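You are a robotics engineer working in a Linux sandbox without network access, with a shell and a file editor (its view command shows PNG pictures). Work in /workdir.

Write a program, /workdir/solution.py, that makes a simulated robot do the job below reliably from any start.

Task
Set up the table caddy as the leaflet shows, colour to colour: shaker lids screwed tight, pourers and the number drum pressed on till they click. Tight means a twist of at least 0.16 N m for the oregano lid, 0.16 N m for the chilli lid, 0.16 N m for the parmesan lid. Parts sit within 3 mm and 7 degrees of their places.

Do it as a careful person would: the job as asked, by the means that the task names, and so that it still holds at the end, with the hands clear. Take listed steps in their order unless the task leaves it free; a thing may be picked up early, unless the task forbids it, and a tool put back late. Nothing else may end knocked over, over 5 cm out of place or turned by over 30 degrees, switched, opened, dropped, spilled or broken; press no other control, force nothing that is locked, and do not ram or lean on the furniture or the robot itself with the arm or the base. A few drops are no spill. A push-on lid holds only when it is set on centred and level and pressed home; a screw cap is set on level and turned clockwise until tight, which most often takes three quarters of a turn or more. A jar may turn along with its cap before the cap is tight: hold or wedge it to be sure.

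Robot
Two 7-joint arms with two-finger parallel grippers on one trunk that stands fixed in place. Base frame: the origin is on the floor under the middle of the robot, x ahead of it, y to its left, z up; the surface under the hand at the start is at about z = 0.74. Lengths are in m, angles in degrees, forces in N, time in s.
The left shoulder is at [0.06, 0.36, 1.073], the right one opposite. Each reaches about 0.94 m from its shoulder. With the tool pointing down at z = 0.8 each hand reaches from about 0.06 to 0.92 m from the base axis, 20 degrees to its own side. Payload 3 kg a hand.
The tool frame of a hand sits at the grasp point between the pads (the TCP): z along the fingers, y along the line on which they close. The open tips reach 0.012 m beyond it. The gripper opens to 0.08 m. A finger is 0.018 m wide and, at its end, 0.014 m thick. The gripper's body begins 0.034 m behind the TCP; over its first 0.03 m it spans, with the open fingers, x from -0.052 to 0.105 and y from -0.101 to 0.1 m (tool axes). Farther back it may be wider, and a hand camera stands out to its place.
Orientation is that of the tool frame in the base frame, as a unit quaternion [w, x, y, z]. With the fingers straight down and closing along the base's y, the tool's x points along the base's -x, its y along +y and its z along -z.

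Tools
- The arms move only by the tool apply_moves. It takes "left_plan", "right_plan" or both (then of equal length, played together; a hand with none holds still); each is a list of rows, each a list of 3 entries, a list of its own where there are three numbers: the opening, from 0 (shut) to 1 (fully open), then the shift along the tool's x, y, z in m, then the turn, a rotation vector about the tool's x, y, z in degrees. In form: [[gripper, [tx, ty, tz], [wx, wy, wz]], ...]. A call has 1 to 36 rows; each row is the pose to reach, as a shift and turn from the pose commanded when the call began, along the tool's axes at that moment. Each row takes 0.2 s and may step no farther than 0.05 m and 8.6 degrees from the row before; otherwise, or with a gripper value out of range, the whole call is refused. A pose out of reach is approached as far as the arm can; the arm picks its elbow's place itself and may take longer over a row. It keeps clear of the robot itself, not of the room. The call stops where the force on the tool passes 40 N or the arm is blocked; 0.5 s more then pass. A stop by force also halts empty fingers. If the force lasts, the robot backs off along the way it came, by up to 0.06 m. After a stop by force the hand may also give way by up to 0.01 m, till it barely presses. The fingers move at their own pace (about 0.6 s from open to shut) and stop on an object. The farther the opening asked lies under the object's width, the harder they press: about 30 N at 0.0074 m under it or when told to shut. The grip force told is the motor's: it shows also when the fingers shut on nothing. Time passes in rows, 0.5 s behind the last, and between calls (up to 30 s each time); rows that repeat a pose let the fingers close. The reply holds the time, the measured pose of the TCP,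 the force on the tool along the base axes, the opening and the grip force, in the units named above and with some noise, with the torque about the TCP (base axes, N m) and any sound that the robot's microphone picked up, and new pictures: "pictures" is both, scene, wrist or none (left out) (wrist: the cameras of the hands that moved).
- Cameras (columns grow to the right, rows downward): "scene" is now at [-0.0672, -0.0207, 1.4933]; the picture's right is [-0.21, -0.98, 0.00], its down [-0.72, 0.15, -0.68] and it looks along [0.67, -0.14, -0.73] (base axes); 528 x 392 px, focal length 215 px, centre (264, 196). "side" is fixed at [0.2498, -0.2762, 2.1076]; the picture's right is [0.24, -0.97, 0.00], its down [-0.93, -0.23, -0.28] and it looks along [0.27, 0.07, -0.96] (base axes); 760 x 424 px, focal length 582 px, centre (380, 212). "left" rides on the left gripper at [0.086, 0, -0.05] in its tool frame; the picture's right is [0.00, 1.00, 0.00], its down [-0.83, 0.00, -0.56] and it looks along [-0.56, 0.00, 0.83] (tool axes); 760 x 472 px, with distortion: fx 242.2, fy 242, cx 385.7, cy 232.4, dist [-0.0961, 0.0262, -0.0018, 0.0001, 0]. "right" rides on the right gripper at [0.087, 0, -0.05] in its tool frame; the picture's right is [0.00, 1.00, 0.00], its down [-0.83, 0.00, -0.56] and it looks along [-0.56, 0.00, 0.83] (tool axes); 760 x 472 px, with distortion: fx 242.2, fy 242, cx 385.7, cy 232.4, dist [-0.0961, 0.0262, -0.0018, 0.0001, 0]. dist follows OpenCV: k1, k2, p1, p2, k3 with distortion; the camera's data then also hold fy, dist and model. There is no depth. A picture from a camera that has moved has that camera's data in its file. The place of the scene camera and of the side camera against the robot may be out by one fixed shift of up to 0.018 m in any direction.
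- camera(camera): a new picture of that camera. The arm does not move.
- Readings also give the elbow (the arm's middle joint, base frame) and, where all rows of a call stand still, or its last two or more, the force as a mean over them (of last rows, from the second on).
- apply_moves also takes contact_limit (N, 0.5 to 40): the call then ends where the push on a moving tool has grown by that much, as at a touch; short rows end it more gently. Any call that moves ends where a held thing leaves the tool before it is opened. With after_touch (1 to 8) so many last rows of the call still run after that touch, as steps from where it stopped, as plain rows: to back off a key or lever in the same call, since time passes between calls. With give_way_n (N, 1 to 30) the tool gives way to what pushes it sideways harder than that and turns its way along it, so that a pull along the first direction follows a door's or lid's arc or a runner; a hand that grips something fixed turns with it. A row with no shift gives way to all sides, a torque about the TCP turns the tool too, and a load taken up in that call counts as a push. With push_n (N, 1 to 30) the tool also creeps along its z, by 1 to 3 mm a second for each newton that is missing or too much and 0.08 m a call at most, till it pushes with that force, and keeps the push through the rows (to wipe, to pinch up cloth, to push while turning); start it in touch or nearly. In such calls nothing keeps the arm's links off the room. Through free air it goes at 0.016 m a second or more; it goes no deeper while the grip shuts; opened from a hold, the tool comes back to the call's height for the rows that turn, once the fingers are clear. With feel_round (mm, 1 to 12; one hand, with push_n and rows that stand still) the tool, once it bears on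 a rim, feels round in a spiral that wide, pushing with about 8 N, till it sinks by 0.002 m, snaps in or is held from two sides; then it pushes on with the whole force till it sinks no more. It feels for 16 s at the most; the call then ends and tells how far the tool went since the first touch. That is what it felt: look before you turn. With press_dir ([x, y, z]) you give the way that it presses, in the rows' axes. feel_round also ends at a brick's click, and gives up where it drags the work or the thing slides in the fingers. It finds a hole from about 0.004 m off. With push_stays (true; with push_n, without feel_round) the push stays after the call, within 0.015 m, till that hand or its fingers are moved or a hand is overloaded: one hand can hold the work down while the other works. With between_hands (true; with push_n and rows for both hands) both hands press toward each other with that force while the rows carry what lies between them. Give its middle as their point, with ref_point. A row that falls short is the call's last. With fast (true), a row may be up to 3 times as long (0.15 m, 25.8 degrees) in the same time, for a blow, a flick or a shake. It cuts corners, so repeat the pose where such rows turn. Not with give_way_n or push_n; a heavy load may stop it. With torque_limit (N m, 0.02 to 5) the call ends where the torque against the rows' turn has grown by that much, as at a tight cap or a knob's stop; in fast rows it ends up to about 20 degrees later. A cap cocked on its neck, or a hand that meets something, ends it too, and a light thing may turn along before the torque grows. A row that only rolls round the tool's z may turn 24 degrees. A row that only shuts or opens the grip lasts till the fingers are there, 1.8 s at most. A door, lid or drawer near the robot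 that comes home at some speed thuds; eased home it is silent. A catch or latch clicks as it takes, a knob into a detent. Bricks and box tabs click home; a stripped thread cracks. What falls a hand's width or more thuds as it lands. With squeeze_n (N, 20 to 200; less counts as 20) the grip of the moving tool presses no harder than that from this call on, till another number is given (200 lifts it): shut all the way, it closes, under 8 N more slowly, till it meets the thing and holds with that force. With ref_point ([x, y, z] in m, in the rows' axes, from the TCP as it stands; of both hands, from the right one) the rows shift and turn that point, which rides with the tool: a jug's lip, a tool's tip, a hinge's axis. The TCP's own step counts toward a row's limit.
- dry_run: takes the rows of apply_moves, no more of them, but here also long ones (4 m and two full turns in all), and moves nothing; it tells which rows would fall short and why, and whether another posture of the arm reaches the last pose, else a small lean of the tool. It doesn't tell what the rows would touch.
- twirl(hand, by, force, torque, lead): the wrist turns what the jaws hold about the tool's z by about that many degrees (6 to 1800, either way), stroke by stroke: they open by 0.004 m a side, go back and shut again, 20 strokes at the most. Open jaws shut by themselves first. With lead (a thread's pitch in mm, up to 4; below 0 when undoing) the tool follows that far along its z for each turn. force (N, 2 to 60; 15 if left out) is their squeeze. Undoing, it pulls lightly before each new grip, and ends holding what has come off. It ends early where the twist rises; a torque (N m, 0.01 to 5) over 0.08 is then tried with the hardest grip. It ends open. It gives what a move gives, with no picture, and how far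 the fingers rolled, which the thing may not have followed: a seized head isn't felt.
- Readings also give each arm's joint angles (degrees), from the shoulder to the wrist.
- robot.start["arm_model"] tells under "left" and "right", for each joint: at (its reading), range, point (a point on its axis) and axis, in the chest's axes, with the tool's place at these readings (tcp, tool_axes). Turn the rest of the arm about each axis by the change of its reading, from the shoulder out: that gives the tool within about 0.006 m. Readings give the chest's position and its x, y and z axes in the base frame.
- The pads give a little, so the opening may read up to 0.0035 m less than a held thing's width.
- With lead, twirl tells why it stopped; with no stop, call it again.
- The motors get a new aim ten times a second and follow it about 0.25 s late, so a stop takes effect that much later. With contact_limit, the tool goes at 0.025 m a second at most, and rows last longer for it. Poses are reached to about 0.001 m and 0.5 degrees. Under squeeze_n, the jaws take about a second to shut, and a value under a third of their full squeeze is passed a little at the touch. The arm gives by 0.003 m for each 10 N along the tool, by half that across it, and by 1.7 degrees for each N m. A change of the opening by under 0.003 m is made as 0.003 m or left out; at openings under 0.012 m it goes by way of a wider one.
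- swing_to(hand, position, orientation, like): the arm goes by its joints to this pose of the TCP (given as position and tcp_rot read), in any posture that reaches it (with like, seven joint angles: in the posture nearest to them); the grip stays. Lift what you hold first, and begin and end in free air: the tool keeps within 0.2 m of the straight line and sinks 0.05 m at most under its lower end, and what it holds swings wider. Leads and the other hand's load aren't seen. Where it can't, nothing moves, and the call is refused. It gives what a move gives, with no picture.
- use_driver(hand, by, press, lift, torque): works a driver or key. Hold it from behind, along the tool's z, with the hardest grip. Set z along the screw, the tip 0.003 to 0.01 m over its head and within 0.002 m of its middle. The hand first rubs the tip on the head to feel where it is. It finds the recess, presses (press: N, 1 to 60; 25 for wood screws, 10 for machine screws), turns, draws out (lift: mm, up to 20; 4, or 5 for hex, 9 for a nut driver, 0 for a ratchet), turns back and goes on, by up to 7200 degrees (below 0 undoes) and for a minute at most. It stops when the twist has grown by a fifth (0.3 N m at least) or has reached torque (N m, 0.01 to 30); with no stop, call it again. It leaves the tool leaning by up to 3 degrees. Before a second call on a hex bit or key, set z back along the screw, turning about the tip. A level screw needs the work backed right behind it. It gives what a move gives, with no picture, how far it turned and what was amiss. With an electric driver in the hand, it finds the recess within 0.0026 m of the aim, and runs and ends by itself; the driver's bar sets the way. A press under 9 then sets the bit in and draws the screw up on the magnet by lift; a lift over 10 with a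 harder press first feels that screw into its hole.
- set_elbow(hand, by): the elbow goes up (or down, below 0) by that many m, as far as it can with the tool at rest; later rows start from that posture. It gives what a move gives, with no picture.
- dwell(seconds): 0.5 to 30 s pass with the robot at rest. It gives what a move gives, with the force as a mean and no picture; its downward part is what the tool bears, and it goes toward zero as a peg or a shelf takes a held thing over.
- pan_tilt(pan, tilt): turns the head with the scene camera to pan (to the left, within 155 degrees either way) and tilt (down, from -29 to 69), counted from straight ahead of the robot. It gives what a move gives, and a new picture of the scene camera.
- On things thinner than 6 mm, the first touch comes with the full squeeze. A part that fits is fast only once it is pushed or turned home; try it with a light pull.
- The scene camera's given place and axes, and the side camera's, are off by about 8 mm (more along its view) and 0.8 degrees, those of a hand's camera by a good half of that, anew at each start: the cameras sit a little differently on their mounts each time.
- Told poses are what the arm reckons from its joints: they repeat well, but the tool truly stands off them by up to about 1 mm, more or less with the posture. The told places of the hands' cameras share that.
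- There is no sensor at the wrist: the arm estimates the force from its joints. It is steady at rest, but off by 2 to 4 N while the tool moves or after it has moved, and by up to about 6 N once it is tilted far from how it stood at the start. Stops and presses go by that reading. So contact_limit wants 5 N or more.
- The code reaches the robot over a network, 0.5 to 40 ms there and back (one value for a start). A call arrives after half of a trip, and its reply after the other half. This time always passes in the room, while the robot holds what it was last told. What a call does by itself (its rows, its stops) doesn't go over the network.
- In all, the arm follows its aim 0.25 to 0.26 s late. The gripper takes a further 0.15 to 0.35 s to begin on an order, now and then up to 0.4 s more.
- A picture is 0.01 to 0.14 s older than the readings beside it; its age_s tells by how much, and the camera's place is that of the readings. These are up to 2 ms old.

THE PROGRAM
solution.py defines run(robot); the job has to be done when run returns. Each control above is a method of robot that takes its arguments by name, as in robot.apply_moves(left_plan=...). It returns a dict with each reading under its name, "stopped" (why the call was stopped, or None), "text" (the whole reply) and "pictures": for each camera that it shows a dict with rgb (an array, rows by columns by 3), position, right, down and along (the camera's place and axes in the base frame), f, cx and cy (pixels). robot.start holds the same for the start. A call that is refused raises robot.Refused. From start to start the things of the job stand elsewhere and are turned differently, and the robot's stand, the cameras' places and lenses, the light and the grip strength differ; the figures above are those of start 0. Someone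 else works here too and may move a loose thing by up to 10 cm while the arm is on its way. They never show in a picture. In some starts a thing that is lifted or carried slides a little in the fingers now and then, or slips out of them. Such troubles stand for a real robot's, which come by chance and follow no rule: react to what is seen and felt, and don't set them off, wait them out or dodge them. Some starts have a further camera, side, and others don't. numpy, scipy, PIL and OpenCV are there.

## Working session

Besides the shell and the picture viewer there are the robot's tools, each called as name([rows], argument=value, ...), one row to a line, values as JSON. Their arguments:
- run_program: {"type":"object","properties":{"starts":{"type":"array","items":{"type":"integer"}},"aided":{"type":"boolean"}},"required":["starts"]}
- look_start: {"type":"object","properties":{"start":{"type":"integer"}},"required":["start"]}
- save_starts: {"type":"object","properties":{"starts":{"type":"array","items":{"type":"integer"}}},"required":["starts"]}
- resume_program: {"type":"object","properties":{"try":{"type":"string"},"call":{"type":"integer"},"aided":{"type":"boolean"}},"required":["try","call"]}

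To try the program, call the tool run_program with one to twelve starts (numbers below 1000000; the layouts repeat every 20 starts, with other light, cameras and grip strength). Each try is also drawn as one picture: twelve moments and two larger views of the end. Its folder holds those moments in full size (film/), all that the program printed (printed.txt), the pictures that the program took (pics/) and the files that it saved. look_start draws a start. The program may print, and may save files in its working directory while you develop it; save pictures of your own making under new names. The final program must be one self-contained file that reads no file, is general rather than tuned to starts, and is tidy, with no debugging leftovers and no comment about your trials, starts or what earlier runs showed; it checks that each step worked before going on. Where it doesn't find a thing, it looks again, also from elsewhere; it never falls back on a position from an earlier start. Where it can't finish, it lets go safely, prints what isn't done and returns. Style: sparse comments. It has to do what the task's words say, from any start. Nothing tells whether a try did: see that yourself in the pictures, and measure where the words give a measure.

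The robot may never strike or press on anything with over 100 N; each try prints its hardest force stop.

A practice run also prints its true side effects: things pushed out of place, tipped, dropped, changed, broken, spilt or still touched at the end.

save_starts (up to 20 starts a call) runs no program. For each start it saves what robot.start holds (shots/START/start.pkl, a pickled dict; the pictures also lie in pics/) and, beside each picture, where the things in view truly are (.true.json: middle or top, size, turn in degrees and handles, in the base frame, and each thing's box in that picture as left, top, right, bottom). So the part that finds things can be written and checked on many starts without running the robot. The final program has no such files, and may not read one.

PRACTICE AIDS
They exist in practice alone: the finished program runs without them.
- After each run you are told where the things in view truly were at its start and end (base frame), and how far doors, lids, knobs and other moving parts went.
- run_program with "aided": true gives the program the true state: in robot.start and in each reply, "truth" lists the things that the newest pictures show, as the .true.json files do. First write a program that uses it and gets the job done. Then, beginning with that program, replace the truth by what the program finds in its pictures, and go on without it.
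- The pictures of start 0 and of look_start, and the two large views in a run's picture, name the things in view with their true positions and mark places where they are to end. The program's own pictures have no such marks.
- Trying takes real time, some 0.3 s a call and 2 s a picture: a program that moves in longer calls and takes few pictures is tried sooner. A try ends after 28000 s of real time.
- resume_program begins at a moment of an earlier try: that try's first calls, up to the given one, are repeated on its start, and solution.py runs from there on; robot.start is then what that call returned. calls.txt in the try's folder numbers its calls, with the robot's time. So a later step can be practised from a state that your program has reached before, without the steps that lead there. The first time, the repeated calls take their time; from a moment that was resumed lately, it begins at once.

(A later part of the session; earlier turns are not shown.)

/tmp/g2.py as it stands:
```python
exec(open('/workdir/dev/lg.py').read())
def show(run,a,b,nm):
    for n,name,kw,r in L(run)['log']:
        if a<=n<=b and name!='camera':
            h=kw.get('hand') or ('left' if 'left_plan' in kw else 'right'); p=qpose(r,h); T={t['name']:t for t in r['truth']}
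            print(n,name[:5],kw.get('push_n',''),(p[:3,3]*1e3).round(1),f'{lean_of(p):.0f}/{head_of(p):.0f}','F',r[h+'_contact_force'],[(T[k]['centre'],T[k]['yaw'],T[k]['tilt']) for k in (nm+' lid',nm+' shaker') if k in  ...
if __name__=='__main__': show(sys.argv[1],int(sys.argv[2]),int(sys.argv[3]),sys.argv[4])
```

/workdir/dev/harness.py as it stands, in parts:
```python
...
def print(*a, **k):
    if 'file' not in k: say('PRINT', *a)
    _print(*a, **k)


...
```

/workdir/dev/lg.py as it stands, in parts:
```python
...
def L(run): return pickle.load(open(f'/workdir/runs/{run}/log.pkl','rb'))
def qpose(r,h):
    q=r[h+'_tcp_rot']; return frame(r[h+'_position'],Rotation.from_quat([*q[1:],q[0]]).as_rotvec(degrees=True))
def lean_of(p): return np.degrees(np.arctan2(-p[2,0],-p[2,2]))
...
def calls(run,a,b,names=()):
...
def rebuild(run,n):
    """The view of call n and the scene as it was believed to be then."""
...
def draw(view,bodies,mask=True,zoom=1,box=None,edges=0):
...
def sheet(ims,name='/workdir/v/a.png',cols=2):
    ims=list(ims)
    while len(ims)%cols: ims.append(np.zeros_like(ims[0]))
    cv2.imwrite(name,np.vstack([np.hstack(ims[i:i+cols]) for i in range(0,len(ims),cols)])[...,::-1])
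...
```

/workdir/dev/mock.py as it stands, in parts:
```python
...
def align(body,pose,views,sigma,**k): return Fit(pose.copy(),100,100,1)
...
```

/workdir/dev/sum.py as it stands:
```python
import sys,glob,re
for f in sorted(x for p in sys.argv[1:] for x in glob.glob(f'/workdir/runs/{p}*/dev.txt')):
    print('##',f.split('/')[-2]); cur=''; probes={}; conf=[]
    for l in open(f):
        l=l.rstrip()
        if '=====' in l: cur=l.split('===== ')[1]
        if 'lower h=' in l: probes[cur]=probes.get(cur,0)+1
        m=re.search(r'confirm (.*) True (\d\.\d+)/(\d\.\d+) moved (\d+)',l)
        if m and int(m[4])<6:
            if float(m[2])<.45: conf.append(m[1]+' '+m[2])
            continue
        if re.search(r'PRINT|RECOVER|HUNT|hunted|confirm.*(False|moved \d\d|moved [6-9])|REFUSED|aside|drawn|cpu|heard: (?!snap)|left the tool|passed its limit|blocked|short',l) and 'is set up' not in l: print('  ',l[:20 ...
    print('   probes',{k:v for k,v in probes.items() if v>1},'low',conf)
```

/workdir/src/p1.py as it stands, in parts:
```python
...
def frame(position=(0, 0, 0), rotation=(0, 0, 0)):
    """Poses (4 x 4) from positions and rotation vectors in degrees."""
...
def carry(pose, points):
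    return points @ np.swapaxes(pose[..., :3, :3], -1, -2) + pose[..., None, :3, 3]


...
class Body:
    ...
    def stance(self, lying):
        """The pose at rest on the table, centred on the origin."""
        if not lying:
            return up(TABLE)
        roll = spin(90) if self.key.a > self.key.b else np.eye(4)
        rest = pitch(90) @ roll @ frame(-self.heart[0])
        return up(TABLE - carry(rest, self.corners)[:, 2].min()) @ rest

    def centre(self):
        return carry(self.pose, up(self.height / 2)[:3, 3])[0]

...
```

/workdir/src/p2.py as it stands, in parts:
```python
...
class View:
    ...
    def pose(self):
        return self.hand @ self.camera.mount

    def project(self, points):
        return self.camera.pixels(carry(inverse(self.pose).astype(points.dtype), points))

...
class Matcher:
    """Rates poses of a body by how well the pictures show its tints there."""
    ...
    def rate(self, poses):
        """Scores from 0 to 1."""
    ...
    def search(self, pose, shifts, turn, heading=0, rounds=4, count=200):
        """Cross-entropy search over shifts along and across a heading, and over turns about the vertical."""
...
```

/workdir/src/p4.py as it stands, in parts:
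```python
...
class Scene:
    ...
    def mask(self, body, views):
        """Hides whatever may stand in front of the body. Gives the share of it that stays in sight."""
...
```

```bash
cd /workdir && cat > /tmp/t1.py <<'EOF'
exec(open('/workdir/dev/lg.py').read())
for run in sorted(os.listdir('/workdir/runs')):
    if run[:3] not in sys.argv[1:] or not os.path.exists(f'/workdir/runs/{run}/log.pkl'): continue
    groups=[]; last=-9
    for n,name,kw,r in L(run)['log']:
        if kw.get('push_n')==30 and (kw.get('left_plan') or kw.get('right_plan'))[0][0]>0:
            h='left' if 'left_plan' in kw else 'right'; p=qpose(r,h)
            if n-last>8: groups.append([])
            last=n; T={t['name']:t for t in r.get('truth',[])}
            lid=min((k for k in T if k.endswith('lid')),key=lambda k:np.linalg.norm(T[k]['centre']-p[:3,3]),default=None)
            rel=T[lid]['yaw']-T[lid[:-3]+'shaker']['yaw'] if lid and lid[:-3]+'shaker' in T else np.nan
            sh=T[lid[:-3]+'shaker']['yaw'] if lid and lid[:-3]+'shaker' in T else np.nan
            groups[-1].append((r[h+'_moment'][2],rel,np.linalg.norm(kw[h+'_plan'][-1][2]),lean_of(p),sh,lid,r[h+'_contact_force']))
    for g in groups:
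        rel=-np.unwrap([x[1] for x in g],period=360); rel-=rel[0]
        sh=-np.unwrap([x[4] for x in g],period=360); sh-=sh[0]
        print(run[4:],(g[0][5] or '')[:3],f'l{g[0][3]:.0f} x{g[-1][2]:.0f}',' '.join(f"{r:.0f}/{s:.0f}/{x[0]:.2f}" for r,s,x in list(zip(rel,sh,g))))
EOF
python3 /tmp/t1.py 017 015; python3 - <<'EOF'
import pickle
d=pickle.load(open('/workdir/runs/017_start4/log.pkl','rb'))
for n,name,kw,r in d['log']:
    if n in (420,421): print(n,name,{k:(v if 'plan' not in k else v[-1]) for k,v in kw.items()}); print(r['text'])
EOF
```

```text
start13 chi l38 x65 0/0/0.04 64/1/-0.10 128/2/0.01 193/2/0.01 258/2/0.07 323/2/0.09 388/2/0.06 452/2/0.04 475/31/0.23 475/91/0.19 475/142/0.25 475/199/0.12
start13 par l30 x65 0/0/0.03 64/0/0.05 128/0/0.06 192/0/0.05 257/-1/-0.01 321/-1/0.22 386/-2/0.09 448/-2/0.06 475/21/0.13 475/64/0.30 475/113/0.29 475/166/0.23
start13 ore l38 x90 0/0/0.10 89/1/-0.07 178/1/0.05 268/1/0.06 356/1/0.06 444/2/0.01 452/58/0.24 452/136/0.18 452/200/0.12
start17 chi l30 x70 0/0/-0.11 70/0/-0.15 140/1/-0.23 210/1/-0.21 280/1/-0.31 349/2/-0.19 419/2/-0.06 471/13/-0.06 471/72/-0.09 471/134/-0.05 470/191/0.04
start17 par l-41 x60 0/0/0.11 60/0/-0.06 119/0/-0.14 179/1/0.04 238/1/0.11 298/1/0.08 358/2/0.03 418/2/0.04 476/4/0.09 481/58/0.07 480/105/0.08 481/142/0.15 480/161/0.16
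start17 ore l-41 x90 0/0/-0.26 89/1/-0.27 178/2/-0.37 266/3/-0.38 355/4/-0.29 443/6/-0.28 450/30/-0.33 450/78/0.00 450/127/-0.15
start0 chi l-40 x80 0/0/0.05 80/0/0.04 159/-1/0.09 237/-2/0.24 311/-4/0.17 391/-4/0.13 466/-4/0.06 536/-3/0.30 540/14/0.22
start0 par l30 x75 0/0/0.11 74/1/0.14 143/-5/0.08 160/-13/0.14 193/-20/0.06 241/-27/0.12 271/-32/0.05 314/-40/0.02 364/-50/0.09 393/-55/0.15 437/-61/0.15 491/-77/0.08 530/-91/0.33 540/-53/0.22 539/-49/0.23
start0 ore l-41 x90 0/0/-0.06 90/0/0.15 179/1/-0.12 268/2/0.07 358/2/0.02 447/3/0.06 533/7/0.43 540/83/0.41 540/111/0.38
start11 chi l19 x65 0/0/-0.12 62/2/0.14 118/1/-0.02 173/0/0.11 226/-2/0.04 286/-3/-0.09 346/-3/-0.02 408/-3/0.04 469/-3/-0.04 528/-3/0.08 541/16/0.27 540/55/0.05
start11 par l19 x65 0/0/-0.05 65/0/0.12 99/-2/-0.05 160/-5/-0.07 211/-11/-0.07 273/-12/0.01 317/-24/0.01 381/-23/0.03 422/-24/0.01 488/-24/-0.04 540/-21/0.22 540/1/0.29
start11 ore l29 x85 0/0/0.01 83/2/-0.03 165/1/-0.02 248/2/-0.02 333/2/-0.05 417/1/0.08 500/2/0.00 540/41/0.18 539/103/0.12
start2 chi l29 x70 0/0/0.14 68/2/0.03 138/2/0.03 208/2/-0.10 278/2/0.02 348/2/0.01 417/3/0.01 487/3/0.12 541/6/0.14 541/69/0.07 540/124/-0.06
start2 par l30 x70 0/0/0.23 70/0/-0.05 139/1/0.06 209/0/0.09 277/1/0.11 346/2/0.04 415/3/0.09 482/3/0.07 540/7/0.29 540/30/-0.09
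start2 ore l29 x80 0/0/0.18 78/2/-0.18 157/4/-0.23 237/4/0.21 316/5/-0.08 396/6/-0.01 475/7/0.11 540/13/0.09 540/75/0.00 540/151/-0.03
start4 chi l29 x70 0/0/0.00 68/2/0.12 136/3/-0.02 206/3/0.04 272/5/0.12 342/5/0.02 411/6/0.02 480/7/0.02 533/11/0.17 541/39/0.23 541/94/0.24
start4 par l30 x70 0/0/0.06 68/2/0.06 137/3/0.06 205/4/-0.08 272/4/-0.03 339/5/0.06 409/5/0.01 475/4/0.13 534/7/0.06 540/26/0.23 540/61/0.21
start4 ore l-29 x85 0/0/0.19 81/3/0.08 165/4/-0.04 250/5/0.01 335/5/0.05 420/6/-0.09 504/7/-0.06 539/27/0.23 540/81/0.22 540/120/0.20
start8 chi l-40 x55 0/0/0.12 55/0/0.12 110/0/0.16 165/0/0.25 220/0/0.17 274/1/0.28 329/1/0.12 384/2/0.17 439/2/0.19 494/2/0.31 535/5/0.25 541/25/0.39
start8 par l-40 x65 0/0/0.01 65/0/0.28 130/0/0.19 194/1/0.20 259/1/0.15 324/1/0.25 389/2/0.20 453/2/0.13 517/3/0.26 540/19/0.46 540/29/0.49
start8 ore l-41 x90 0/0/0.22 89/1/-0.21 179/1/-0.07 268/2/-0.23 358/2/-0.08 446/3/-0.17 534/5/-0.11 540/32/0.15 539/80/0.01
start9 chi l39 x75 0/0/-0.27 75/0/-0.11 149/1/0.09 223/2/-0.15 298/2/-0.06 371/4/-0.08 443/3/-0.08 511/3/-0.03 540/34/0.24 541/60/0.23
start9 par l31 x70 0/0/-0.13 69/1/-0.12 139/1/0.01 208/1/-0.12 277/2/-0.05 346/3/-0.08 414/4/-0.07 482/4/-0.02 538/14/0.16 540/61/0.38
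start9 ore l10 x65 0/0/-0.04 65/0/-0.05 71/-5/0.01 79/-8/-0.02 86/-9/0.03 92/-10/0.10 97/-10/0.10 101/-10/0.11 105/-11/0.09 108/-11/0.02 110/-11/0.02
420 apply_moves {'right_plan': [0.3625, [0.008, -0.0, -0.013856], [0.0, 0.0, -0.0]]}
time_s: 631.9
left_position: [0.3003, 0.4796, 1.1198]
left_tcp_rot: [0.001, -0.001, 1.0, 0.001]
left_contact_force: [-0.2, 0.6, 0.1]
left_moment: [-0.2, -0.19, 0.03]
left_gripper_width: 0.0505
left_grip_force: 0.1
left_joint angles: [-26.0, -55.3, -0.3, 156.6, -0.4, 78.6, -26.1]
left_elbow: [-0.1311, 0.2668, 1.3209]
right_position: [0.6431, -0.1009, 0.8433]
right_tcp_rot: [-0.214, 0.554, 0.79, 0.15]
right_contact_force: [-1.8, 1.9, -0.3]
right_moment: [0.18, -0.33, -0.06]
right_gripper_width: 0.029
right_grip_force: 0.1
right_joint angles: [10.6, 35.4, 8.3, 104.8, 35.7, 47.4, 61.2]
right_elbow: [0.303, -0.303, 1.2829]
right joints allow a turn about the tool's z of: [60.0, -320.0]
chest position: [0.0002, 0.0, 1.0731]
chest axes: [[1.0, 0.0, 0.0], [0.0, 1.0, 0.0], [0.0, 0.0, 1.0]]
head pan, tilt: [-6.9, 52.8]
421 apply_moves {'right_plan': [0.3625, [-0.006481, -0.000239, 0.011269], [42.734048, -0.255, -73.568702]], 'fast': True}
time_s: 633.6
left_position: [0.2995, 0.4796, 1.1199]
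left_tcp_rot: [0.001, -0.001, 1.0, 0.001]
left_contact_force: [0.5, -0.6, -0.6]
left_moment: [-0.17, -0.2, 0.03]
left_gripper_width: 0.0505
left_grip_force: 0.0
left_joint angles: [-26.0, -55.3, -0.3, 156.6, -0.4, 78.6, -26.0]
left_elbow: [-0.1319, 0.267, 1.3211]
right_position: [0.6447, -0.1007, 0.8432]
right_tcp_rot: [-0.253, -0.125, 0.959, -0.033]
right_contact_force: [-4.6, -2.6, 29.0]
right_moment: [0.05, 0.07, 0.21]
right_gripper_width: 0.029
right_grip_force: 0.5
right_joint angles: [15.5, 51.8, 10.6, 71.8, -3.7, 86.3, 10.6]
right_elbow: [0.3439, -0.2662, 1.2049]
right joints allow a turn about the tool's z of: [120.0, -240.0]
chest position: [-0.0006, 0.0, 1.0729]
chest axes: [[1.0, 0.0, 0.0008], [0.0, 1.0, 0.0], [-0.0008, 0.0, 1.0]]
head pan, tilt: [-6.9, 52.8]
```

```bash
cd /workdir && cat > /tmp/t2.py <<'EOF'
exec(open('/workdir/dev/lg.py').read())
ims=[]
for run in ('017_start4','017_start0'):
    ks=[k for k in L(run)['looks'] if k['phase'].startswith('screw')]
    for k in ks[:3]:
        v,sc,_=rebuild(run,k['n'])
        lid=sc.bodies[k['phase'][6:]]
        u=v.project(carry(lid.pose,np.array([[0,0,-0.01]])))[0].astype(int)
        x0=np.clip(u[0]-90,0,580); y0=np.clip(u[1]-70,0,332)
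        ims.append(draw(v,[],False,3,(x0,y0,x0+180,y0+140)))
sheet(ims,cols=3)
EOF
python3 /tmp/t2.py
```

```text
(no output)
```

View /workdir/v/a.png

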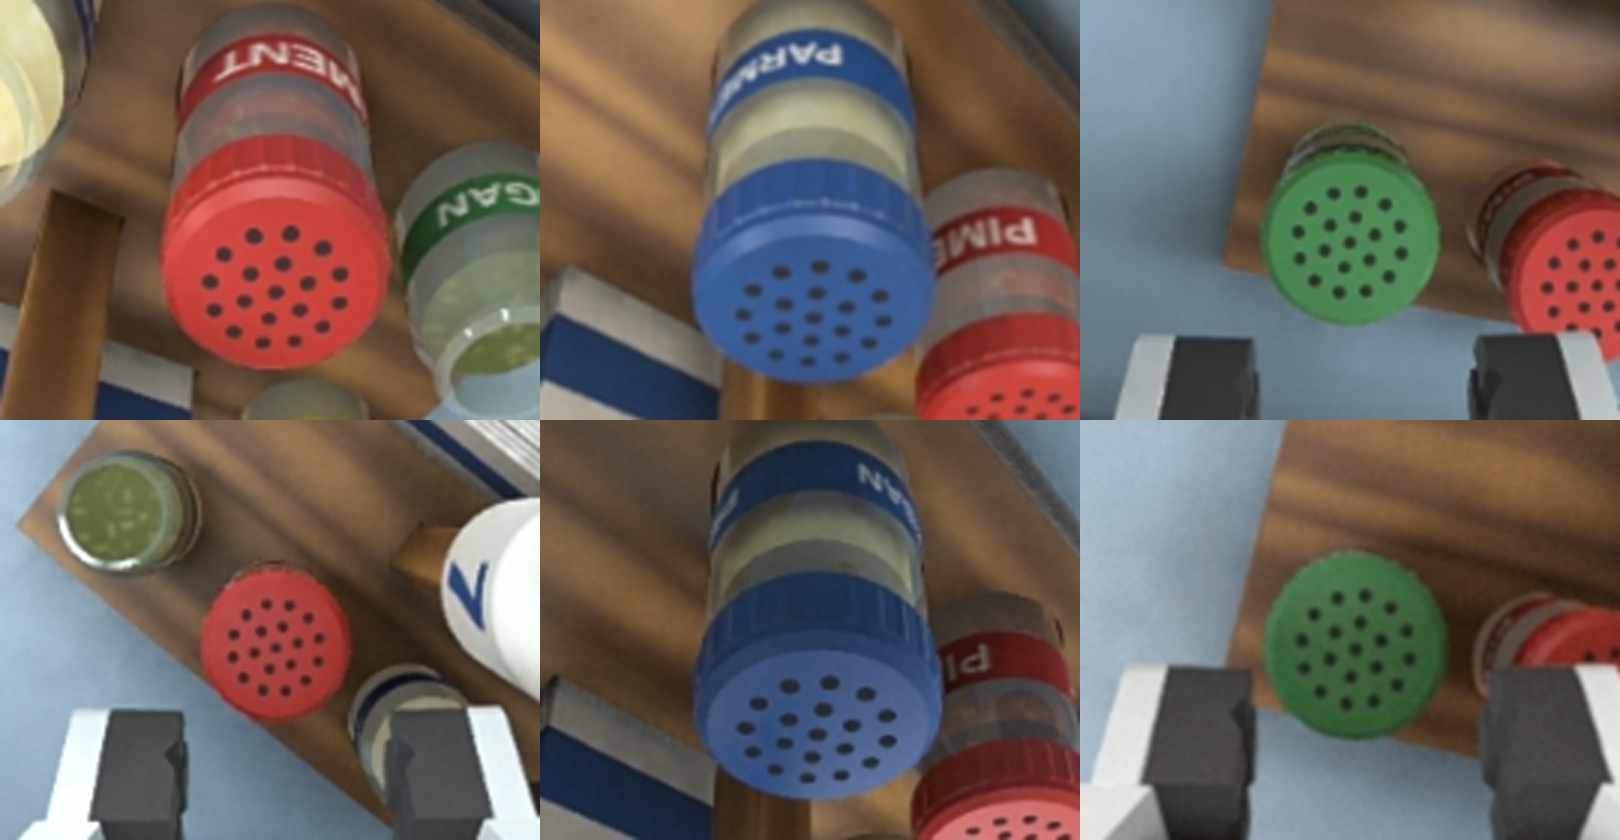

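```bash
cd /workdir && python3 /tmp/g2.py 017_start4 393 426 oregano | cut -c1-220; python3 /tmp/g2.py 017_start9 280 310 chilli | cut -c1-220
```

```text
393 swing  [642.6 -99.7 925. ] -30/15 F [0.7, 1.5, 2.3] [([0.644, -0.101, 0.825], -58.0, 0), ([0.644, -0.101, 0.786], -71.0, 0)] [0.592, -0.005, 0.753]
394 apply  [642.5 -99.9 924.9] -30/15 F [0.7, 1.3, 2.3] [([0.644, -0.101, 0.825], -58.0, 0), ([0.644, -0.101, 0.786], -71.0, 0)] [0.592, -0.005, 0.753]
396 apply  [ 643.  -101.1  850.5] -30/15 F [-1.0, 2.5, 2.3] [([0.644, -0.101, 0.825], -58.0, 0), ([0.644, -0.101, 0.786], -71.0, 0)] [0.592, -0.005, 0.753]
397 apply 30 [645.6 -99.8 847.8] -29/15 F [-5.5, -0.4, 30.0] [([0.646, -0.1, 0.825], -58.0, 2), ([0.645, -0.101, 0.786], -71.0, 2)] [0.592, -0.005, 0.753]
398 apply 30 [644.7 -99.8 846.8] -30/-70 F [-3.9, 4.8, 26.4] [([0.645, -0.101, 0.824], -142.0, 0), ([0.645, -0.1, 0.786], -74.0, 0)] [0.592, -0.005, 0.753]
399 apply  [ 643.  -101.4  848. ] -30/-70 F [-1.1, 3.1, -0.6] [([0.645, -0.1, 0.824], -143.0, 0), ([0.645, -0.1, 0.786], -74.0, 0)] [0.592, -0.005, 0.753]
400 apply  [ 644.  -100.6  847. ] -30/15 F [-3.9, -1.0, 23.5] [([0.646, -0.1, 0.824], -143.0, 1), ([0.646, -0.1, 0.786], -74.0, 1)] [0.592, -0.005, 0.753]
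401 apply 30 [644.6 -99.2 845.8] -30/-70 F [-3.2, 4.7, 27.6] [([0.646, -0.101, 0.824], 133.0, 0), ([0.646, -0.101, 0.786], -75.0, 0)] [0.592, -0.005, 0.753]
402 apply  [ 642.7 -100.6  847.6] -30/-70 F [0.7, 2.4, 0.1] [([0.646, -0.1, 0.824], 132.0, 0), ([0.646, -0.1, 0.786], -75.0, 0)] [0.592, -0.005, 0.753]
403 apply  [ 644.7 -101.4  846.4] -30/15 F [-5.9, -2.6, 27.6] [([0.647, -0.099, 0.824], 132.0, 1), ([0.646, -0.1, 0.786], -75.0, 1)] [0.592, -0.005, 0.753]
404 apply 30 [644.1 -98.5 845.3] -30/-70 F [-7.4, 4.1, 29.0] [([0.647, -0.1, 0.823], 47.0, 1), ([0.646, -0.1, 0.786], -76.0, 1)] [0.592, -0.005, 0.753]
405 apply  [ 642.5 -100.5  846.8] -30/-70 F [-0.4, 1.6, -0.2] [([0.646, -0.1, 0.823], 47.0, 0), ([0.646, -0.1, 0.786], -76.0, 0)] [0.592, -0.005, 0.753]
406 apply  [ 644.5 -101.3  845.5] -30/15 F [-7.3, -3.2, 27.4] [([0.647, -0.1, 0.823], 47.0, 1), ([0.647, -0.1, 0.786], -76.0, 1)] [0.592, -0.005, 0.753]
407 apply 30 [644.1 -98.7 844.5] -30/-70 F [-7.1, 5.4, 31.3] [([0.647, -0.101, 0.822], -38.0, 1), ([0.647, -0.101, 0.786], -76.0, 0)] [0.593, -0.005, 0.753]
408 apply  [ 643.3 -101.4  846.2] -30/-70 F [0.1, 2.2, 0.7] [([0.646, -0.1, 0.822], -39.0, 0), ([0.646, -0.1, 0.786], -77.0, 0)] [0.593, -0.005, 0.753]
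409 apply  [ 644.6 -100.8  844.9] -29/15 F [-5.6, -2.9, 26.2] [([0.647, -0.099, 0.822], -39.0, 1), ([0.647, -0.1, 0.786], -77.0, 1)] [0.593, -0.005, 0.753]
410 apply 30 [644.4 -98.6 843.8] -30/-70 F [-5.4, 6.0, 28.1] [([0.647, -0.101, 0.821], -124.0, 0), ([0.647, -0.1, 0.786], -77.0, 0)] [0.593, -0.005, 0.753]
411 apply  [ 642.7 -100.6  845.7] -30/-70 F [-1.2, 3.6, 0.4] [([0.646, -0.1, 0.822], -124.0, 0), ([0.646, -0.1, 0.786], -78.0, 0)] [0.593, -0.005, 0.753]
412 apply  [ 644.4 -101.7  844.3] -30/15 F [-6.9, -2.2, 25.5] [([0.647, -0.099, 0.822], -124.0, 1), ([0.647, -0.1, 0.786], -78.0, 1)] [0.593, -0.005, 0.753]
413 apply 30 [644.1 -98.1 843.2] -30/-70 F [-7.6, 6.2, 28.9] [([0.647, -0.101, 0.821], 151.0, 1), ([0.647, -0.101, 0.786], -78.0, 0)] [0.593, -0.005, 0.753]
414 apply  [ 642.7 -101.   844.7] -30/-70 F [-1.8, 3.6, -0.7] [([0.646, -0.103, 0.822], 151.0, 2), ([0.646, -0.102, 0.787], -78.0, 2)] [0.593, -0.005, 0.753]
415 apply  [ 644.9 -100.9  843.6] -29/15 F [-7.1, -2.9, 25.9] [([0.648, -0.1, 0.821], 150.0, 1), ([0.647, -0.1, 0.786], -78.0, 1)] [0.593, -0.005, 0.753]
416 apply 30 [ 648.  -104.7  842.8] -29/-70 F [0.0, -3.5, 27.9] [([0.645, -0.099, 0.82], 96.0, 0), ([0.645, -0.099, 0.786], -98.0, 0)] [0.593, -0.005, 0.753]
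417 apply  [ 642.5 -101.2  843.2] -30/-70 F [-0.2, 2.7, -0.1] [([0.646, -0.1, 0.821], 95.0, 0), ([0.646, -0.1, 0.786], -98.0, 0)] [0.593, -0.005, 0.753]
418 apply  [ 645.5 -100.3  843.1] -30/15 F [-5.6, -1.3, 29.4] [([0.647, -0.099, 0.821], 95.0, 1), ([0.646, -0.099, 0.786], -98.0, 1)] [0.593, -0.005, 0.753]
419 apply 30 [ 648.6 -105.5  842.7] -30/-70 F [0.4, -4.7, 31.4] [([0.645, -0.1, 0.82], 41.0, 0), ([0.645, -0.1, 0.786], -152.0, 0)] [0.593, -0.005, 0.753]
420 apply  [ 643.1 -100.9  843.3] -30/-70 F [-1.8, 1.9, -0.3] [([0.646, -0.1, 0.821], 41.0, 0), ([0.646, -0.1, 0.786], -152.0, 0)] [0.593, -0.005, 0.753]
421 apply  [ 644.7 -100.7  843.2] -30/15 F [-4.6, -2.6, 29.0] [([0.647, -0.099, 0.821], 41.0, 1), ([0.647, -0.099, 0.786], -152.0, 1)] [0.593, -0.005, 0.753]
422 apply 30 [ 649.5 -107.1  842.7] -29/-70 F [2.7, -5.7, 28.7] [([0.645, -0.099, 0.82], 2.0, 0), ([0.645, -0.099, 0.786], 169.0, 0)] [0.593, -0.005, 0.753]
423 apply  [ 645.1 -102.   845.9] -30/-70 F [2.5, 1.8, 3.8] [([0.641, -0.095, 0.822], 4.0, 6), ([0.644, -0.098, 0.788], 170.0, 6)] [0.593, -0.005, 0.753]
424 apply  [645.7 -98.  844.3] -30/15 F [1.9, 2.2, 30.3] [([0.638, -0.091, 0.823], 7.0, 11), ([0.642, -0.096, 0.789], 174.0, 11)] [0.593, -0.005, 0.753]
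425 apply  [640.8 -99.9 859.7] -30/15 F [-0.2, 1.9, -0.4] [([0.637, -0.093, 0.823], 7.0, 11), ([0.642, -0.097, 0.789], 173.0, 11)] [0.593, -0.005, 0.753]
426 apply  [640.4 -99.1 925. ] -30/15 F [-0.2, 2.3, 2.1] [([0.637, -0.093, 0.823], 7.0, 11), ([0.642, -0.097, 0.789], 173.0, 11)] [0.593, -0.005, 0.753]
280 apply  [706.3  93.5 846.1] 39/-60 F [-6.9, 6.6, 20.2] [([0.707, 0.092, 0.823], -90.0, 1), ([0.707, 0.093, 0.786], -71.0, 1)] [0.675, 0.044, 0.753]
281 apply 30 [708.2  93.7 845.1] 38/-135 F [-7.5, 6.5, 29.3] [([0.707, 0.093, 0.822], -165.0, 0), ([0.707, 0.093, 0.786], -71.0, 0)] [0.675, 0.044, 0.753]
282 apply  [705.6  92.5 846.2] 38/-135 F [-1.4, 1.7, 0.7] [([0.707, 0.093, 0.823], -165.0, 0), ([0.707, 0.093, 0.786], -72.0, 0)] [0.675, 0.044, 0.753]
283 apply  [707.5  94.5 845.3] 38/-60 F [-6.2, 6.5, 21.8] [([0.707, 0.092, 0.823], -165.0, 0), ([0.707, 0.093, 0.786], -72.0, 0)] [0.675, 0.044, 0.753]
284 apply 30 [709.6  93.1 844.5] 38/-135 F [-4.1, 3.0, 29.0] [([0.707, 0.093, 0.822], 120.0, 0), ([0.707, 0.093, 0.786], -73.0, 0)] [0.675, 0.044, 0.753]
285 apply  [706.8  93.  845.8] 38/-135 F [-1.0, 2.1, 2.7] [([0.705, 0.093, 0.823], 120.0, 2), ([0.706, 0.093, 0.787], -73.0, 2)] [0.675, 0.044, 0.753]
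286 apply  [706.7  94.5 844.8] 38/-60 F [-6.6, 4.2, 23.8] [([0.707, 0.092, 0.822], 124.0, 0), ([0.707, 0.092, 0.786], -72.0, 0)] [0.675, 0.044, 0.753]
287 apply 30 [709.   93.7 844. ] 38/-135 F [-1.8, 3.4, 29.2] [([0.707, 0.092, 0.821], 49.0, 0), ([0.707, 0.092, 0.786], -72.0, 0)] [0.675, 0.044, 0.753]
288 apply  [706.1  92.6 845.2] 38/-135 F [0.2, 1.9, 2.1] [([0.704, 0.091, 0.822], 49.0, 2), ([0.706, 0.092, 0.787], -73.0, 2)] [0.675, 0.044, 0.753]
289 apply  [705.3  93.1 844. ] 38/-60 F [-9.5, 3.6, 24.5] [([0.707, 0.092, 0.821], 56.0, 0), ([0.707, 0.092, 0.786], -71.0, 0)] [0.675, 0.044, 0.753]
290 apply 30 [708.   94.4 843.3] 38/-135 F [-6.8, 7.5, 32.8] [([0.708, 0.092, 0.821], -19.0, 0), ([0.708, 0.092, 0.786], -72.0, 0)] [0.675, 0.043, 0.753]
291 apply  [705.1  93.4 844.3] 38/-135 F [-1.5, 2.3, -0.1] [([0.707, 0.093, 0.821], -20.0, 0), ([0.707, 0.093, 0.786], -73.0, 0)] [0.675, 0.043, 0.753]
292 apply  [706.8  93.5 843.5] 38/-60 F [-7.6, 2.8, 23.6] [([0.708, 0.092, 0.821], -18.0, 0), ([0.707, 0.092, 0.786], -72.0, 0)] [0.675, 0.043, 0.753]
293 apply 30 [706.6  91.3 843.2] 38/-134 F [-9.6, 1.9, 28.8] [([0.708, 0.093, 0.82], -79.0, 0), ([0.708, 0.093, 0.786], -103.0, 0)] [0.676, 0.043, 0.753]
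294 apply  [706.3  92.8 844.5] 38/-135 F [-1.3, 1.9, 0.2] [([0.707, 0.093, 0.821], -80.0, 0), ([0.707, 0.093, 0.786], -103.0, 0)] [0.676, 0.043, 0.753]
295 apply  [706.7  93.7 843.1] 39/-60 F [-6.0, 4.5, 20.7] [([0.708, 0.093, 0.82], -80.0, 0), ([0.708, 0.093, 0.786], -103.0, 0)] [0.676, 0.043, 0.753]
296 apply 30 [704.3  85.9 844.2] 38/-135 F [-12.0, -7.1, 32.5] [([0.708, 0.096, 0.821], -106.0, 3), ([0.707, 0.095, 0.787], -129.0, 3)] [0.676, 0.044, 0.753]
297 apply  [705.8  92.5 845.9] 38/-135 F [-0.5, 2.1, 0.0] [([0.709, 0.101, 0.823], -106.0, 8), ([0.708, 0.097, 0.788], -130.0, 8)] [0.676, 0.044, 0.753]
298 apply  [707.3  95.  843.4] 38/-60 F [-5.6, 6.1, 19.8] [([0.708, 0.092, 0.821], -102.0, 1), ([0.707, 0.092, 0.786], -125.0, 1)] [0.676, 0.044, 0.753]
299 apply  [706.2  92.4 862.2] 38/-60 F [-1.4, 2.8, -1.7] [([0.707, 0.092, 0.821], -102.0, 0), ([0.707, 0.092, 0.786], -125.0, 0)] [0.676, 0.044, 0.753]
300 apply  [706.6  93.  967.8] 38/-60 F [-1.5, 2.5, -0.4] [([0.707, 0.092, 0.821], -102.0, 0), ([0.707, 0.092, 0.786], -125.0, 0)] [0.676, 0.044, 0.753]
301 swing  [ 659.4 -232.   954.7] 25/-20 F [-0.4, 1.0, -1.3] [([0.707, 0.092, 0.821], -102.0, 0), ([0.707, 0.092, 0.786], -125.0, 0)] [0.676, 0.044, 0.753]
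303 apply  [ 659.5 -231.8  954.6] 25/-20 F [-0.4, 1.0, -1.2] [([0.707, 0.092, 0.821], -102.0, 0), ([0.707, 0.092, 0.786], -125.0, 0)] [0.676, 0.044, 0.753]
304 apply  [ 658.8 -231.9  776. ] 25/-20 F [0.6, 1.3, -2.3] [([0.707, 0.092, 0.821], -102.0, 0), ([0.707, 0.092, 0.786], -125.0, 0)] [0.676, 0.044, 0.753]
306 apply  [ 658.7 -232.1  757. ] 25/-20 F [-0.2, 1.5, -1.5] [([0.707, 0.092, 0.821], -102.0, 0), ([0.707, 0.092, 0.786], -125.0, 0)] [0.676, 0.044, 0.753]
307 apply  [ 658.7 -232.2  757. ] 25/-20 F [-0.2, 1.5, -1.5] [([0.707, 0.092, 0.821], -102.0, 0), ([0.707, 0.092, 0.786], -125.0, 0)] [0.676, 0.044, 0.753]
308 apply  [ 658.7 -232.2  757. ] 25/-20 F [-0.2, 1.5, -1.5] [([0.707, 0.092, 0.821], -102.0, 0), ([0.707, 0.092, 0.786], -125.0, 0)] [0.676, 0.044, 0.753]
310 apply  [ 658.6 -232.5  956.2] 25/-20 F [-0.5, 2.0, -3.0] [([0.707, 0.092, 0.821], -102.0, 0), ([0.707, 0.092, 0.786], -125.0, 0)] [0.676, 0.044, 0.753]
```

```bash
cd /workdir && cat > /tmp/t3.py <<'EOF'
exec(open('/workdir/dev/lg.py').read())
seen=0
for run in ('017_start4',):
    log=L(run)['log']
    for i,(n,name,kw,r) in enumerate(log):
        if 'push_n' in kw and seen<5:
            seen+=1
            print(n,kw['push_n'],[l for l in r['text'].split('\n') if not l.startswith(('left_','right_','chest','head'))], [k for k in r if not k.startswith(('left_','right_'))])
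            calls(run,n-1,n+2)
EOF
python3 /tmp/t3.py | cut -c1-330
```

```text
104 26 ['time_s: 164.4', "left joints allow a turn about the tool's z of: [80.0, -250.0]", 'heard: snap'] ['stopped', 'text', 'time_s', "left joints allow a turn about the tool's z of", 'chest position', 'chest axes', 'head pan, tilt', 'heard', 'truth']
103 apply_moves left 11 rows last 0.00 [ 0.022 -0.     0.016] [-0.  0. -0.] {'contact_limit': 7} -> [ 0.547 -0.104  0.878] lean 55 head -107 w 0.0292 F [0.3, -0.5, -0.4] q [  24.   36.   12.  105.   71.   49. -129.] stopped in row 8 (left hand): the force 
104 apply_moves left 8 rows last 0.00 [ 0. -0.  0.] [ 0.  0. -0.] {'push_n': 26} -> [ 0.548 -0.104  0.876] lean 55 head -107 w 0.0292 F [-3.5, 2.7, 25.1] q [  24.   36.   12.  105.   71.   49. -129.] 
105 apply_moves left 1 rows last 0.44 [-0. -0.  0.] [ 0.  0. -0.] {} -> [ 0.548 -0.103  0.877] lean 55 head -107 w 0.0352 F [1.1, -0.6, -0.7] q [  24.   36.   12.  105.   71.   49. -129.] 
106 apply_moves left 3 rows last 0.44 [-0.054 -0.    -0.038] [ 0.  0. -0.] {} -> [ 0.547 -0.104  0.93 ] lean 55 head -107 w 0.0352 F [0.7, -0.1, -1.7] q [  24.   30.   12.  107.   68.   50. -124.] 
125 26 ['time_s: 195.2', "right joints allow a turn about the tool's z of: [250.0, -120.0]", 'heard: snap'] ['stopped', 'text', 'time_s', "right joints allow a turn about the tool's z of", 'chest position', 'chest axes', 'head pan, tilt', 'heard', 'truth']
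124 apply_moves right 10 rows last 0.00 [ 0.024 -0.     0.011] [-0.  0.  0.] {'contact_limit': 7} -> [0.538 0.089 0.878] lean 65 head 133 w 0.0292 F [-0.5, 3.8, 0.9] q [  21.   46.    9.   89.   57.   79. -134.] stopped in row 8 (right hand): the force
125 apply_moves right 8 rows last 0.00 [0. 0. 0.] [-0. -0. -0.] {'push_n': 26} -> [0.538 0.09  0.876] lean 65 head 133 w 0.0292 F [-5.0, 1.6, 26.4] q [  21.   47.    9.   89.   57.   79. -134.] 
126 apply_moves right 1 rows last 0.44 [0. 0. 0.] [-0. -0. -0.] {} -> [0.538 0.089 0.876] lean 65 head 133 w 0.035 F [-0.3, 4.5, 0.7] q [  21.   46.   10.   89.   56.   79. -134.] 
127 apply_moves right 3 rows last 0.44 [-0.06   0.    -0.028] [-0. -0. -0.] {} -> [0.537 0.089 0.931] lean 65 head 133 w 0.035 F [-1.3, 4.8, 0.7] q [  20.   40.   10.   91.   56.   80. -131.] 
192 26 ['time_s: 282.0', "right joints allow a turn about the tool's z of: [210.0, -180.0]", 'heard: snap'] ['stopped', 'text', 'time_s', "right joints allow a turn about the tool's z of", 'chest position', 'chest axes', 'head pan, tilt', 'heard', 'truth']
191 apply_moves right 10 rows last 0.00 [0.004 0.    0.026] [ 0.  0. -0.] {'contact_limit': 7} -> [ 0.582 -0.006  0.906] lean 10 head 93 w 0.0408 F [-0.3, 1.6, 0.8] q [ 30.  24.   3. 113.  12.  38. -69.] stopped in row 8 (right hand): the force
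192 apply_moves right 8 rows last 0.00 [ 0. -0.  0.] [0. 0. 0.] {'push_n': 26} -> [ 0.584 -0.005  0.904] lean 10 head 93 w 0.0408 F [-3.0, 0.9, 24.3] q [ 30.  24.   3. 113.  12.  38. -69.] 
193 apply_moves right 1 rows last 0.59 [ 0. -0.  0.] [0. 0. 0.] {} -> [ 0.584 -0.005  0.904] lean 10 head 93 w 0.0468 F [-0.2, 1.7, 0.3] q [ 30.  24.   3. 113.  12.  38. -69.] 
194 apply_moves right 2 rows last 0.59 [-0.007 -0.    -0.038] [0. 0. 0.] {} -> [ 0.582 -0.006  0.929] lean 10 head 93 w 0.0468 F [-0.5, 1.4, -0.1] q [ 30.  21.   3. 113.  11.  40. -69.] 
278 30 ['time_s: 386.6', "right joints allow a turn about the tool's z of: [320.0, -30.0]"] ['stopped', 'text', 'time_s', "right joints allow a turn about the tool's z of", 'chest position', 'chest axes', 'head pan, tilt', 'truth']
277 apply_moves right 4 rows last 0.36 [0.052 0.    0.09 ] [ 0. -0. -0.] {} -> [ 0.638 -0.036  0.85 ] lean 30 head -150 w 0.0288 F [0.1, 0.4, 0.4] q [  28.   57.    3.   60.   -2.   93. -180.] 
278 apply_moves right 6 rows last 0.36 [ 0. -0.  0.] [ 0. -0. -0.] {'push_n': 30} -> [ 0.641 -0.035  0.848] lean 29 head -150 w 0.0288 F [-4.6, -1.9, 30.5] q [  28.   58.    3.   59.   -2.   92. -180.] 
279 apply_moves right 13 rows last 0.36 [ 0. -0.  0.] [35.  -0.  60.6] {'push_n': 30} -> [ 0.64  -0.035  0.847] lean 30 head 140 w 0.029 F [-8.1, 0.3, 30.9] q [  20.   45.    3.   86.   26.   67. -132.] 
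280 apply_moves right 3 rows last 0.36 [-0.008  0.    -0.014] [ 0. -0.  0.] {} -> [ 0.638 -0.036  0.848] lean 30 head 140 w 0.0288 F [-0.3, 3.1, 1.1] q [  20.   44.    4.   86.   26.   67. -132.] 
279 30 ['time_s: 389.7', "right joints allow a turn about the tool's z of: [260.0, -110.0]"] ['stopped', 'text', 'time_s', "right joints allow a turn about the tool's z of", 'chest position', 'chest axes', 'head pan, tilt', 'truth']
278 apply_moves right 6 rows last 0.36 [ 0. -0.  0.] [ 0. -0. -0.] {'push_n': 30} -> [ 0.641 -0.035  0.848] lean 29 head -150 w 0.0288 F [-4.6, -1.9, 30.5] q [  28.   58.    3.   59.   -2.   92. -180.] 
279 apply_moves right 13 rows last 0.36 [ 0. -0.  0.] [35.  -0.  60.6] {'push_n': 30} -> [ 0.64  -0.035  0.847] lean 30 head 140 w 0.029 F [-8.1, 0.3, 30.9] q [  20.   45.    3.   86.   26.   67. -132.] 
280 apply_moves right 3 rows last 0.36 [-0.008  0.    -0.014] [ 0. -0.  0.] {} -> [ 0.638 -0.036  0.848] lean 30 head 140 w 0.0288 F [-0.3, 3.1, 1.1] q [  20.   44.    4.   86.   26.   67. -132.] 
281 apply_moves right 5 rows last 0.36 [0.007 0.    0.011] [-35.2   0.3 -60.5] {'fast': True} -> [ 0.64  -0.036  0.847] lean 30 head -150 w 0.0289 F [-6.4, -1.8, 26.6] q [  26.   58.    5.   59.   -4.   93. -179.] 
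```

```bash
cd /workdir && python3 dev/sum.py 017 | cut -c1-260; cat > /tmp/t4.py <<'EOF'
import re,glob,collections
H=collections.defaultdict(list)
for f in sorted(glob.glob('/workdir/runs/01[57]_*/dev.txt')):
    cur=''
    for l in open(f):
        if '=====' in l: cur=l.split('===== ')[1].strip()
        m=re.search(r'lower h=(-?[\d.]+)',l)
        if m and 'true off' in l: H[cur.split()[-1]].append(float(m[1]))
for k,v in H.items(): print(k,sorted(v))
EOF
python3 /tmp/t4.py
```

```text
## 017_start0
   [440 654s] cpu 27
   probes {'oregano lid': 4} low []
## 017_start11
   [28 39s]  aside number post
   [60 116s] drawn [ 0.5  0.5 -0.2] tilt 0.0/0 {'name': 'table caddy', 'centre': [0.656, 0.047, 0.753], 'size': [0.27, 0.168, 0.026], 'yaw': 73.0, 'tilt': 0, 'foot_top_z': [0.74, 0.766], 'n': 60}
   [480 714s] cpu 44
   probes {'number post': 3} low ['oregano shaker 0.38']
## 017_start2
   [30 40s] HUNT number post
   [38 74s]  hunted [ 0.3 -0.8  0. ] tilt 90.0/90
   [361 517s]    > apply_moves stopped in row 13 (left hand): the force on the tool passed its limit at 40 N (the readings are from after the stop); the commanded pose is now the measured one
   [440 635s] cpu 42
   probes {'number post': 2} low []
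## 017_start4
   [68 111s]  aside parmesan shaker
   [89 144s]    confirm oregano shaker False 0.31/0.31 moved 0 [ 1.1 -0.6  0. ] tilt 0.0/0
   [150 229s]    confirm chilli shaker False 0.23/0.41 moved 0 [ 1.3 -0.8  0. ] tilt 0.0/0
   [153 231s]    confirm number post True 0.03/0.60 moved 62 [-1.1 -1.5  0. ] tilt 90.0/90
   [156 234s]    confirm chilli shaker False 0.32/0.34 moved 0 [ 1.3 -0.8  0. ] tilt 0.0/0
   [455 677s] cpu 39
   probes {'oil pourer': 2, 'toothpick dispenser': 3} low ['chilli shaker 0.41']
## 017_start8
   [90 128s]  aside napkin bundle
   [244 321s]    confirm oregano shaker False 0.20/0.20 moved 0 [-1.  0.  0.] tilt 0.0/0
   [244 321s] HUNT oregano shaker
   [250 332s]  hunted [-0.1  0.5  0. ] tilt 0.0/0
   [459 652s] cpu 33
   probes {'vinegar pourer': 2, 'number post': 3} low []
## 017_start9
   [30 39s] HUNT parmesan shaker
   [35 72s]  hunted [6.1 2.5 0. ] tilt 0.0/0
   [79 131s]    confirm parmesan shaker False 0.13/0.13 moved 0 [6.1 2.5 0. ] tilt 0.0/0
   [82 133s]    confirm parmesan shaker False 0.19/0.19 moved 0 [6.1 2.5 0. ] tilt 0.0/0
   [162 244s]    confirm parmesan shaker True 0.31/0.72 moved 8 [-0.9 -1.   0. ] tilt 0.0/0
   [254 353s] REFUSED swing_to it found no way there; nothing moved
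   [255 355s] REFUSED swing_to it found no way there; nothing moved
   [412 611s] PRINT oregano lid: it didn't screw down
   [412 611s] RECOVER
   [417 616s]    confirm oregano lid False 0.29/0.29 moved 0 [-1.2 -0.5 -1. ] tilt 0.0/0
   [417 616s] HUNT oregano lid
   [440 650s]  hunted ?
   [440 650s] HUNT oregano lid
   [459 675s]  hunted ?
   [459 675s] PRINT oregano lid: it can't be found
   [459 675s] RECOVER
   [461 676s] HUNT oregano lid
   [481 707s]  hunted ?
   [481 707s] PRINT oregano lid: it can't be found
   [481 707s] RECOVER
   [483 708s] HUNT oregano lid
   [503 740s]  hunted ?
   [503 740s] PRINT oregano lid: it can't be found
   [503 740s] RECOVER
   [524 768s] HUNT oregano lid
   [544 797s]  hunted ?
   [544 797s] PRINT oregano lid: it can't be found
   [544 797s] RECOVER
   [546 798s] HUNT oregano lid
   [566 828s]  hunted ?
   [566 828s] PRINT oregano lid: it can't be found
   [566 828s] RECOVER
   [568 829s] HUNT oregano lid
   [588 860s]  hunted ?
   [588 860s] PRINT oregano lid: it can't be found
   [588 860s] RECOVER
   [590 862s] HUNT oregano lid
   [610 892s]  hunted ?
   [610 892s] PRINT oregano lid: it can't be found
   [610 892s] RECOVER
   [613 898s] PRINT Not done: oregano lid
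   [613 898s] cpu 43
   probes {'chilli shaker': 2, 'oregano lid': 2} low []Traceback (most recent call last):
  File "/tmp/t4.py", line 8, in <module>
    if m and 'true off' in l: H[cur.split()[-1]].append(float(m[1]))
                                ~~~~~~~~~~~^^^^
IndexError: list index out of range
```

```bash
cd /workdir && sed -i "s/if m and 'true off' in l:/if m and cur and 'true off' in l:/" /tmp/t4.py && python3 /tmp/t4.py; cat > /tmp/t5.py <<'EOF'
exec(open('/workdir/dev/lg.py').read())
ims=[]
for run,n,name in (('017_start4',89,'oregano shaker'),('017_start4',150,'chilli shaker'),('017_start4',156,'chilli shaker'),('017_start8',244,'oregano shaker'),('017_start9',79,'parmesan shaker'),('017_start9',82,'parmesan shaker')):
    v,sc,k=rebuild(run,n); b=sc.bodies[name]
    t=k['truth'][name]; b.pose=frame(np.array(t['centre'])*(1,1,0))@b.stance(False)
    sc.mask(b,[v]); m=Matcher(b,[v],b.stance(False))
    fit=align(b,b.pose,[v],(0.004,0.004,0,0,0,0),reaches=(6,3))
    print(run,n,name,m.rate(fit.pose[None]),fit[1:],(fit.pose-b.pose)[:2,3])
    u=v.project(b.centre()[None])[0].astype(int)
    x0=np.clip(u[0]-75,0,610); y0=np.clip(u[1]-60,0,352)
    ims.append(draw(v,[b],True,3,(x0,y0,x0+150,y0+120),edges=3))
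sheet(ims,cols=3)
EOF
python3 /tmp/t5.py
```

```text
cruet [-0.9, -0.6, -0.3, -0.1, -0.0, 0.1, 0.2, 0.3, 0.4, 0.6, 0.6, 0.6, 0.7, 0.7, 0.7, 0.7, 0.7, 0.8, 0.9, 0.9, 1.0, 1.5, 1.9, 2.2, 16.8, 17.0]
pourer [-0.4, 0.1, 0.6, 0.6, 1.4, 1.4, 1.5, 1.5, 1.6, 1.6, 1.7, 1.8, 1.8, 1.9, 1.9, 1.9, 2.1, 2.2, 2.3, 2.4, 2.6, 2.7, 2.7, 3.7, 11.8, 11.9, 11.9, 11.9, 11.9, 11.9, 12.3, 13.1, 13.2, 13.3, 13.8, 13.8, 13.8, 13.8, 13.8, 13.9, 14.2, 14.2, 14.2, 14.3, 14.3, 14.3, 14.3, 14.4, 14.4, 14.4, 14.4, 14.5, 14.5, 15.1]
bundle [-1.9, 0.0, 0.2, 0.2, 0.4, 0.5, 0.5, 0.5, 0.8, 1.0]
post [-1.1, -0.7, -0.7, -0.5, -0.4, -0.1, 0.2, 0.3, 0.5, 0.8, 0.8, 0.8, 1.9, 16.0, 17.2, 17.6, 17.6, 17.7, 17.7, 17.8, 17.8, 18.6, 18.6, 18.7, 18.8]
drum [0.5, 0.8, 1.0, 1.4, 1.4, 2.0, 2.0, 2.0, 2.3]
shaker [-0.1, -0.1, -0.0, 0.0, 0.0, 0.1, 0.2, 0.2, 0.3, 0.3, 0.3, 0.4, 0.4, 0.4, 0.4, 0.5, 0.5, 0.5, 0.6, 0.6, 0.8, 0.8, 0.8, 1.0, 1.3, 1.4, 1.4, 16.5, 18.3, 18.7]
lid [0.1, 0.1, 0.1, 0.2, 0.2, 0.2, 0.3, 0.3, 0.4, 0.5, 0.5, 0.5, 0.5, 0.5, 0.6, 0.7, 0.7, 0.7, 0.8, 0.9, 1.0, 1.1, 3.0, 3.7, 4.3, 6.1, 6.1, 6.3]
dispenser [0.1, 0.3, 0.7, 1.0, 1.1, 1.3, 2.2, 2.2, 18.0, 18.2]
017_start4 89 oregano shaker [0.493] (70, 10, 0.14285714285714285) [ 0.001 -0.002]
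017_start4 150 chilli shaker [0.496] (76, 8, 0.10526315789473684) [ 0.001 -0.001]
017_start4 156 chilli shaker [0.619] (78, 13, 0.16666666666666666) [-0.003 -0.002]
017_start8 244 oregano shaker [0.518] (54, 3, 0.05555555555555555) [-0. -0.]
017_start9 79 parmesan shaker [0.525] (48, 0, 0.0) [0. 0.]
017_start9 82 parmesan shaker [0.693] (58, 29, 0.5) [ 0. -0.]
```

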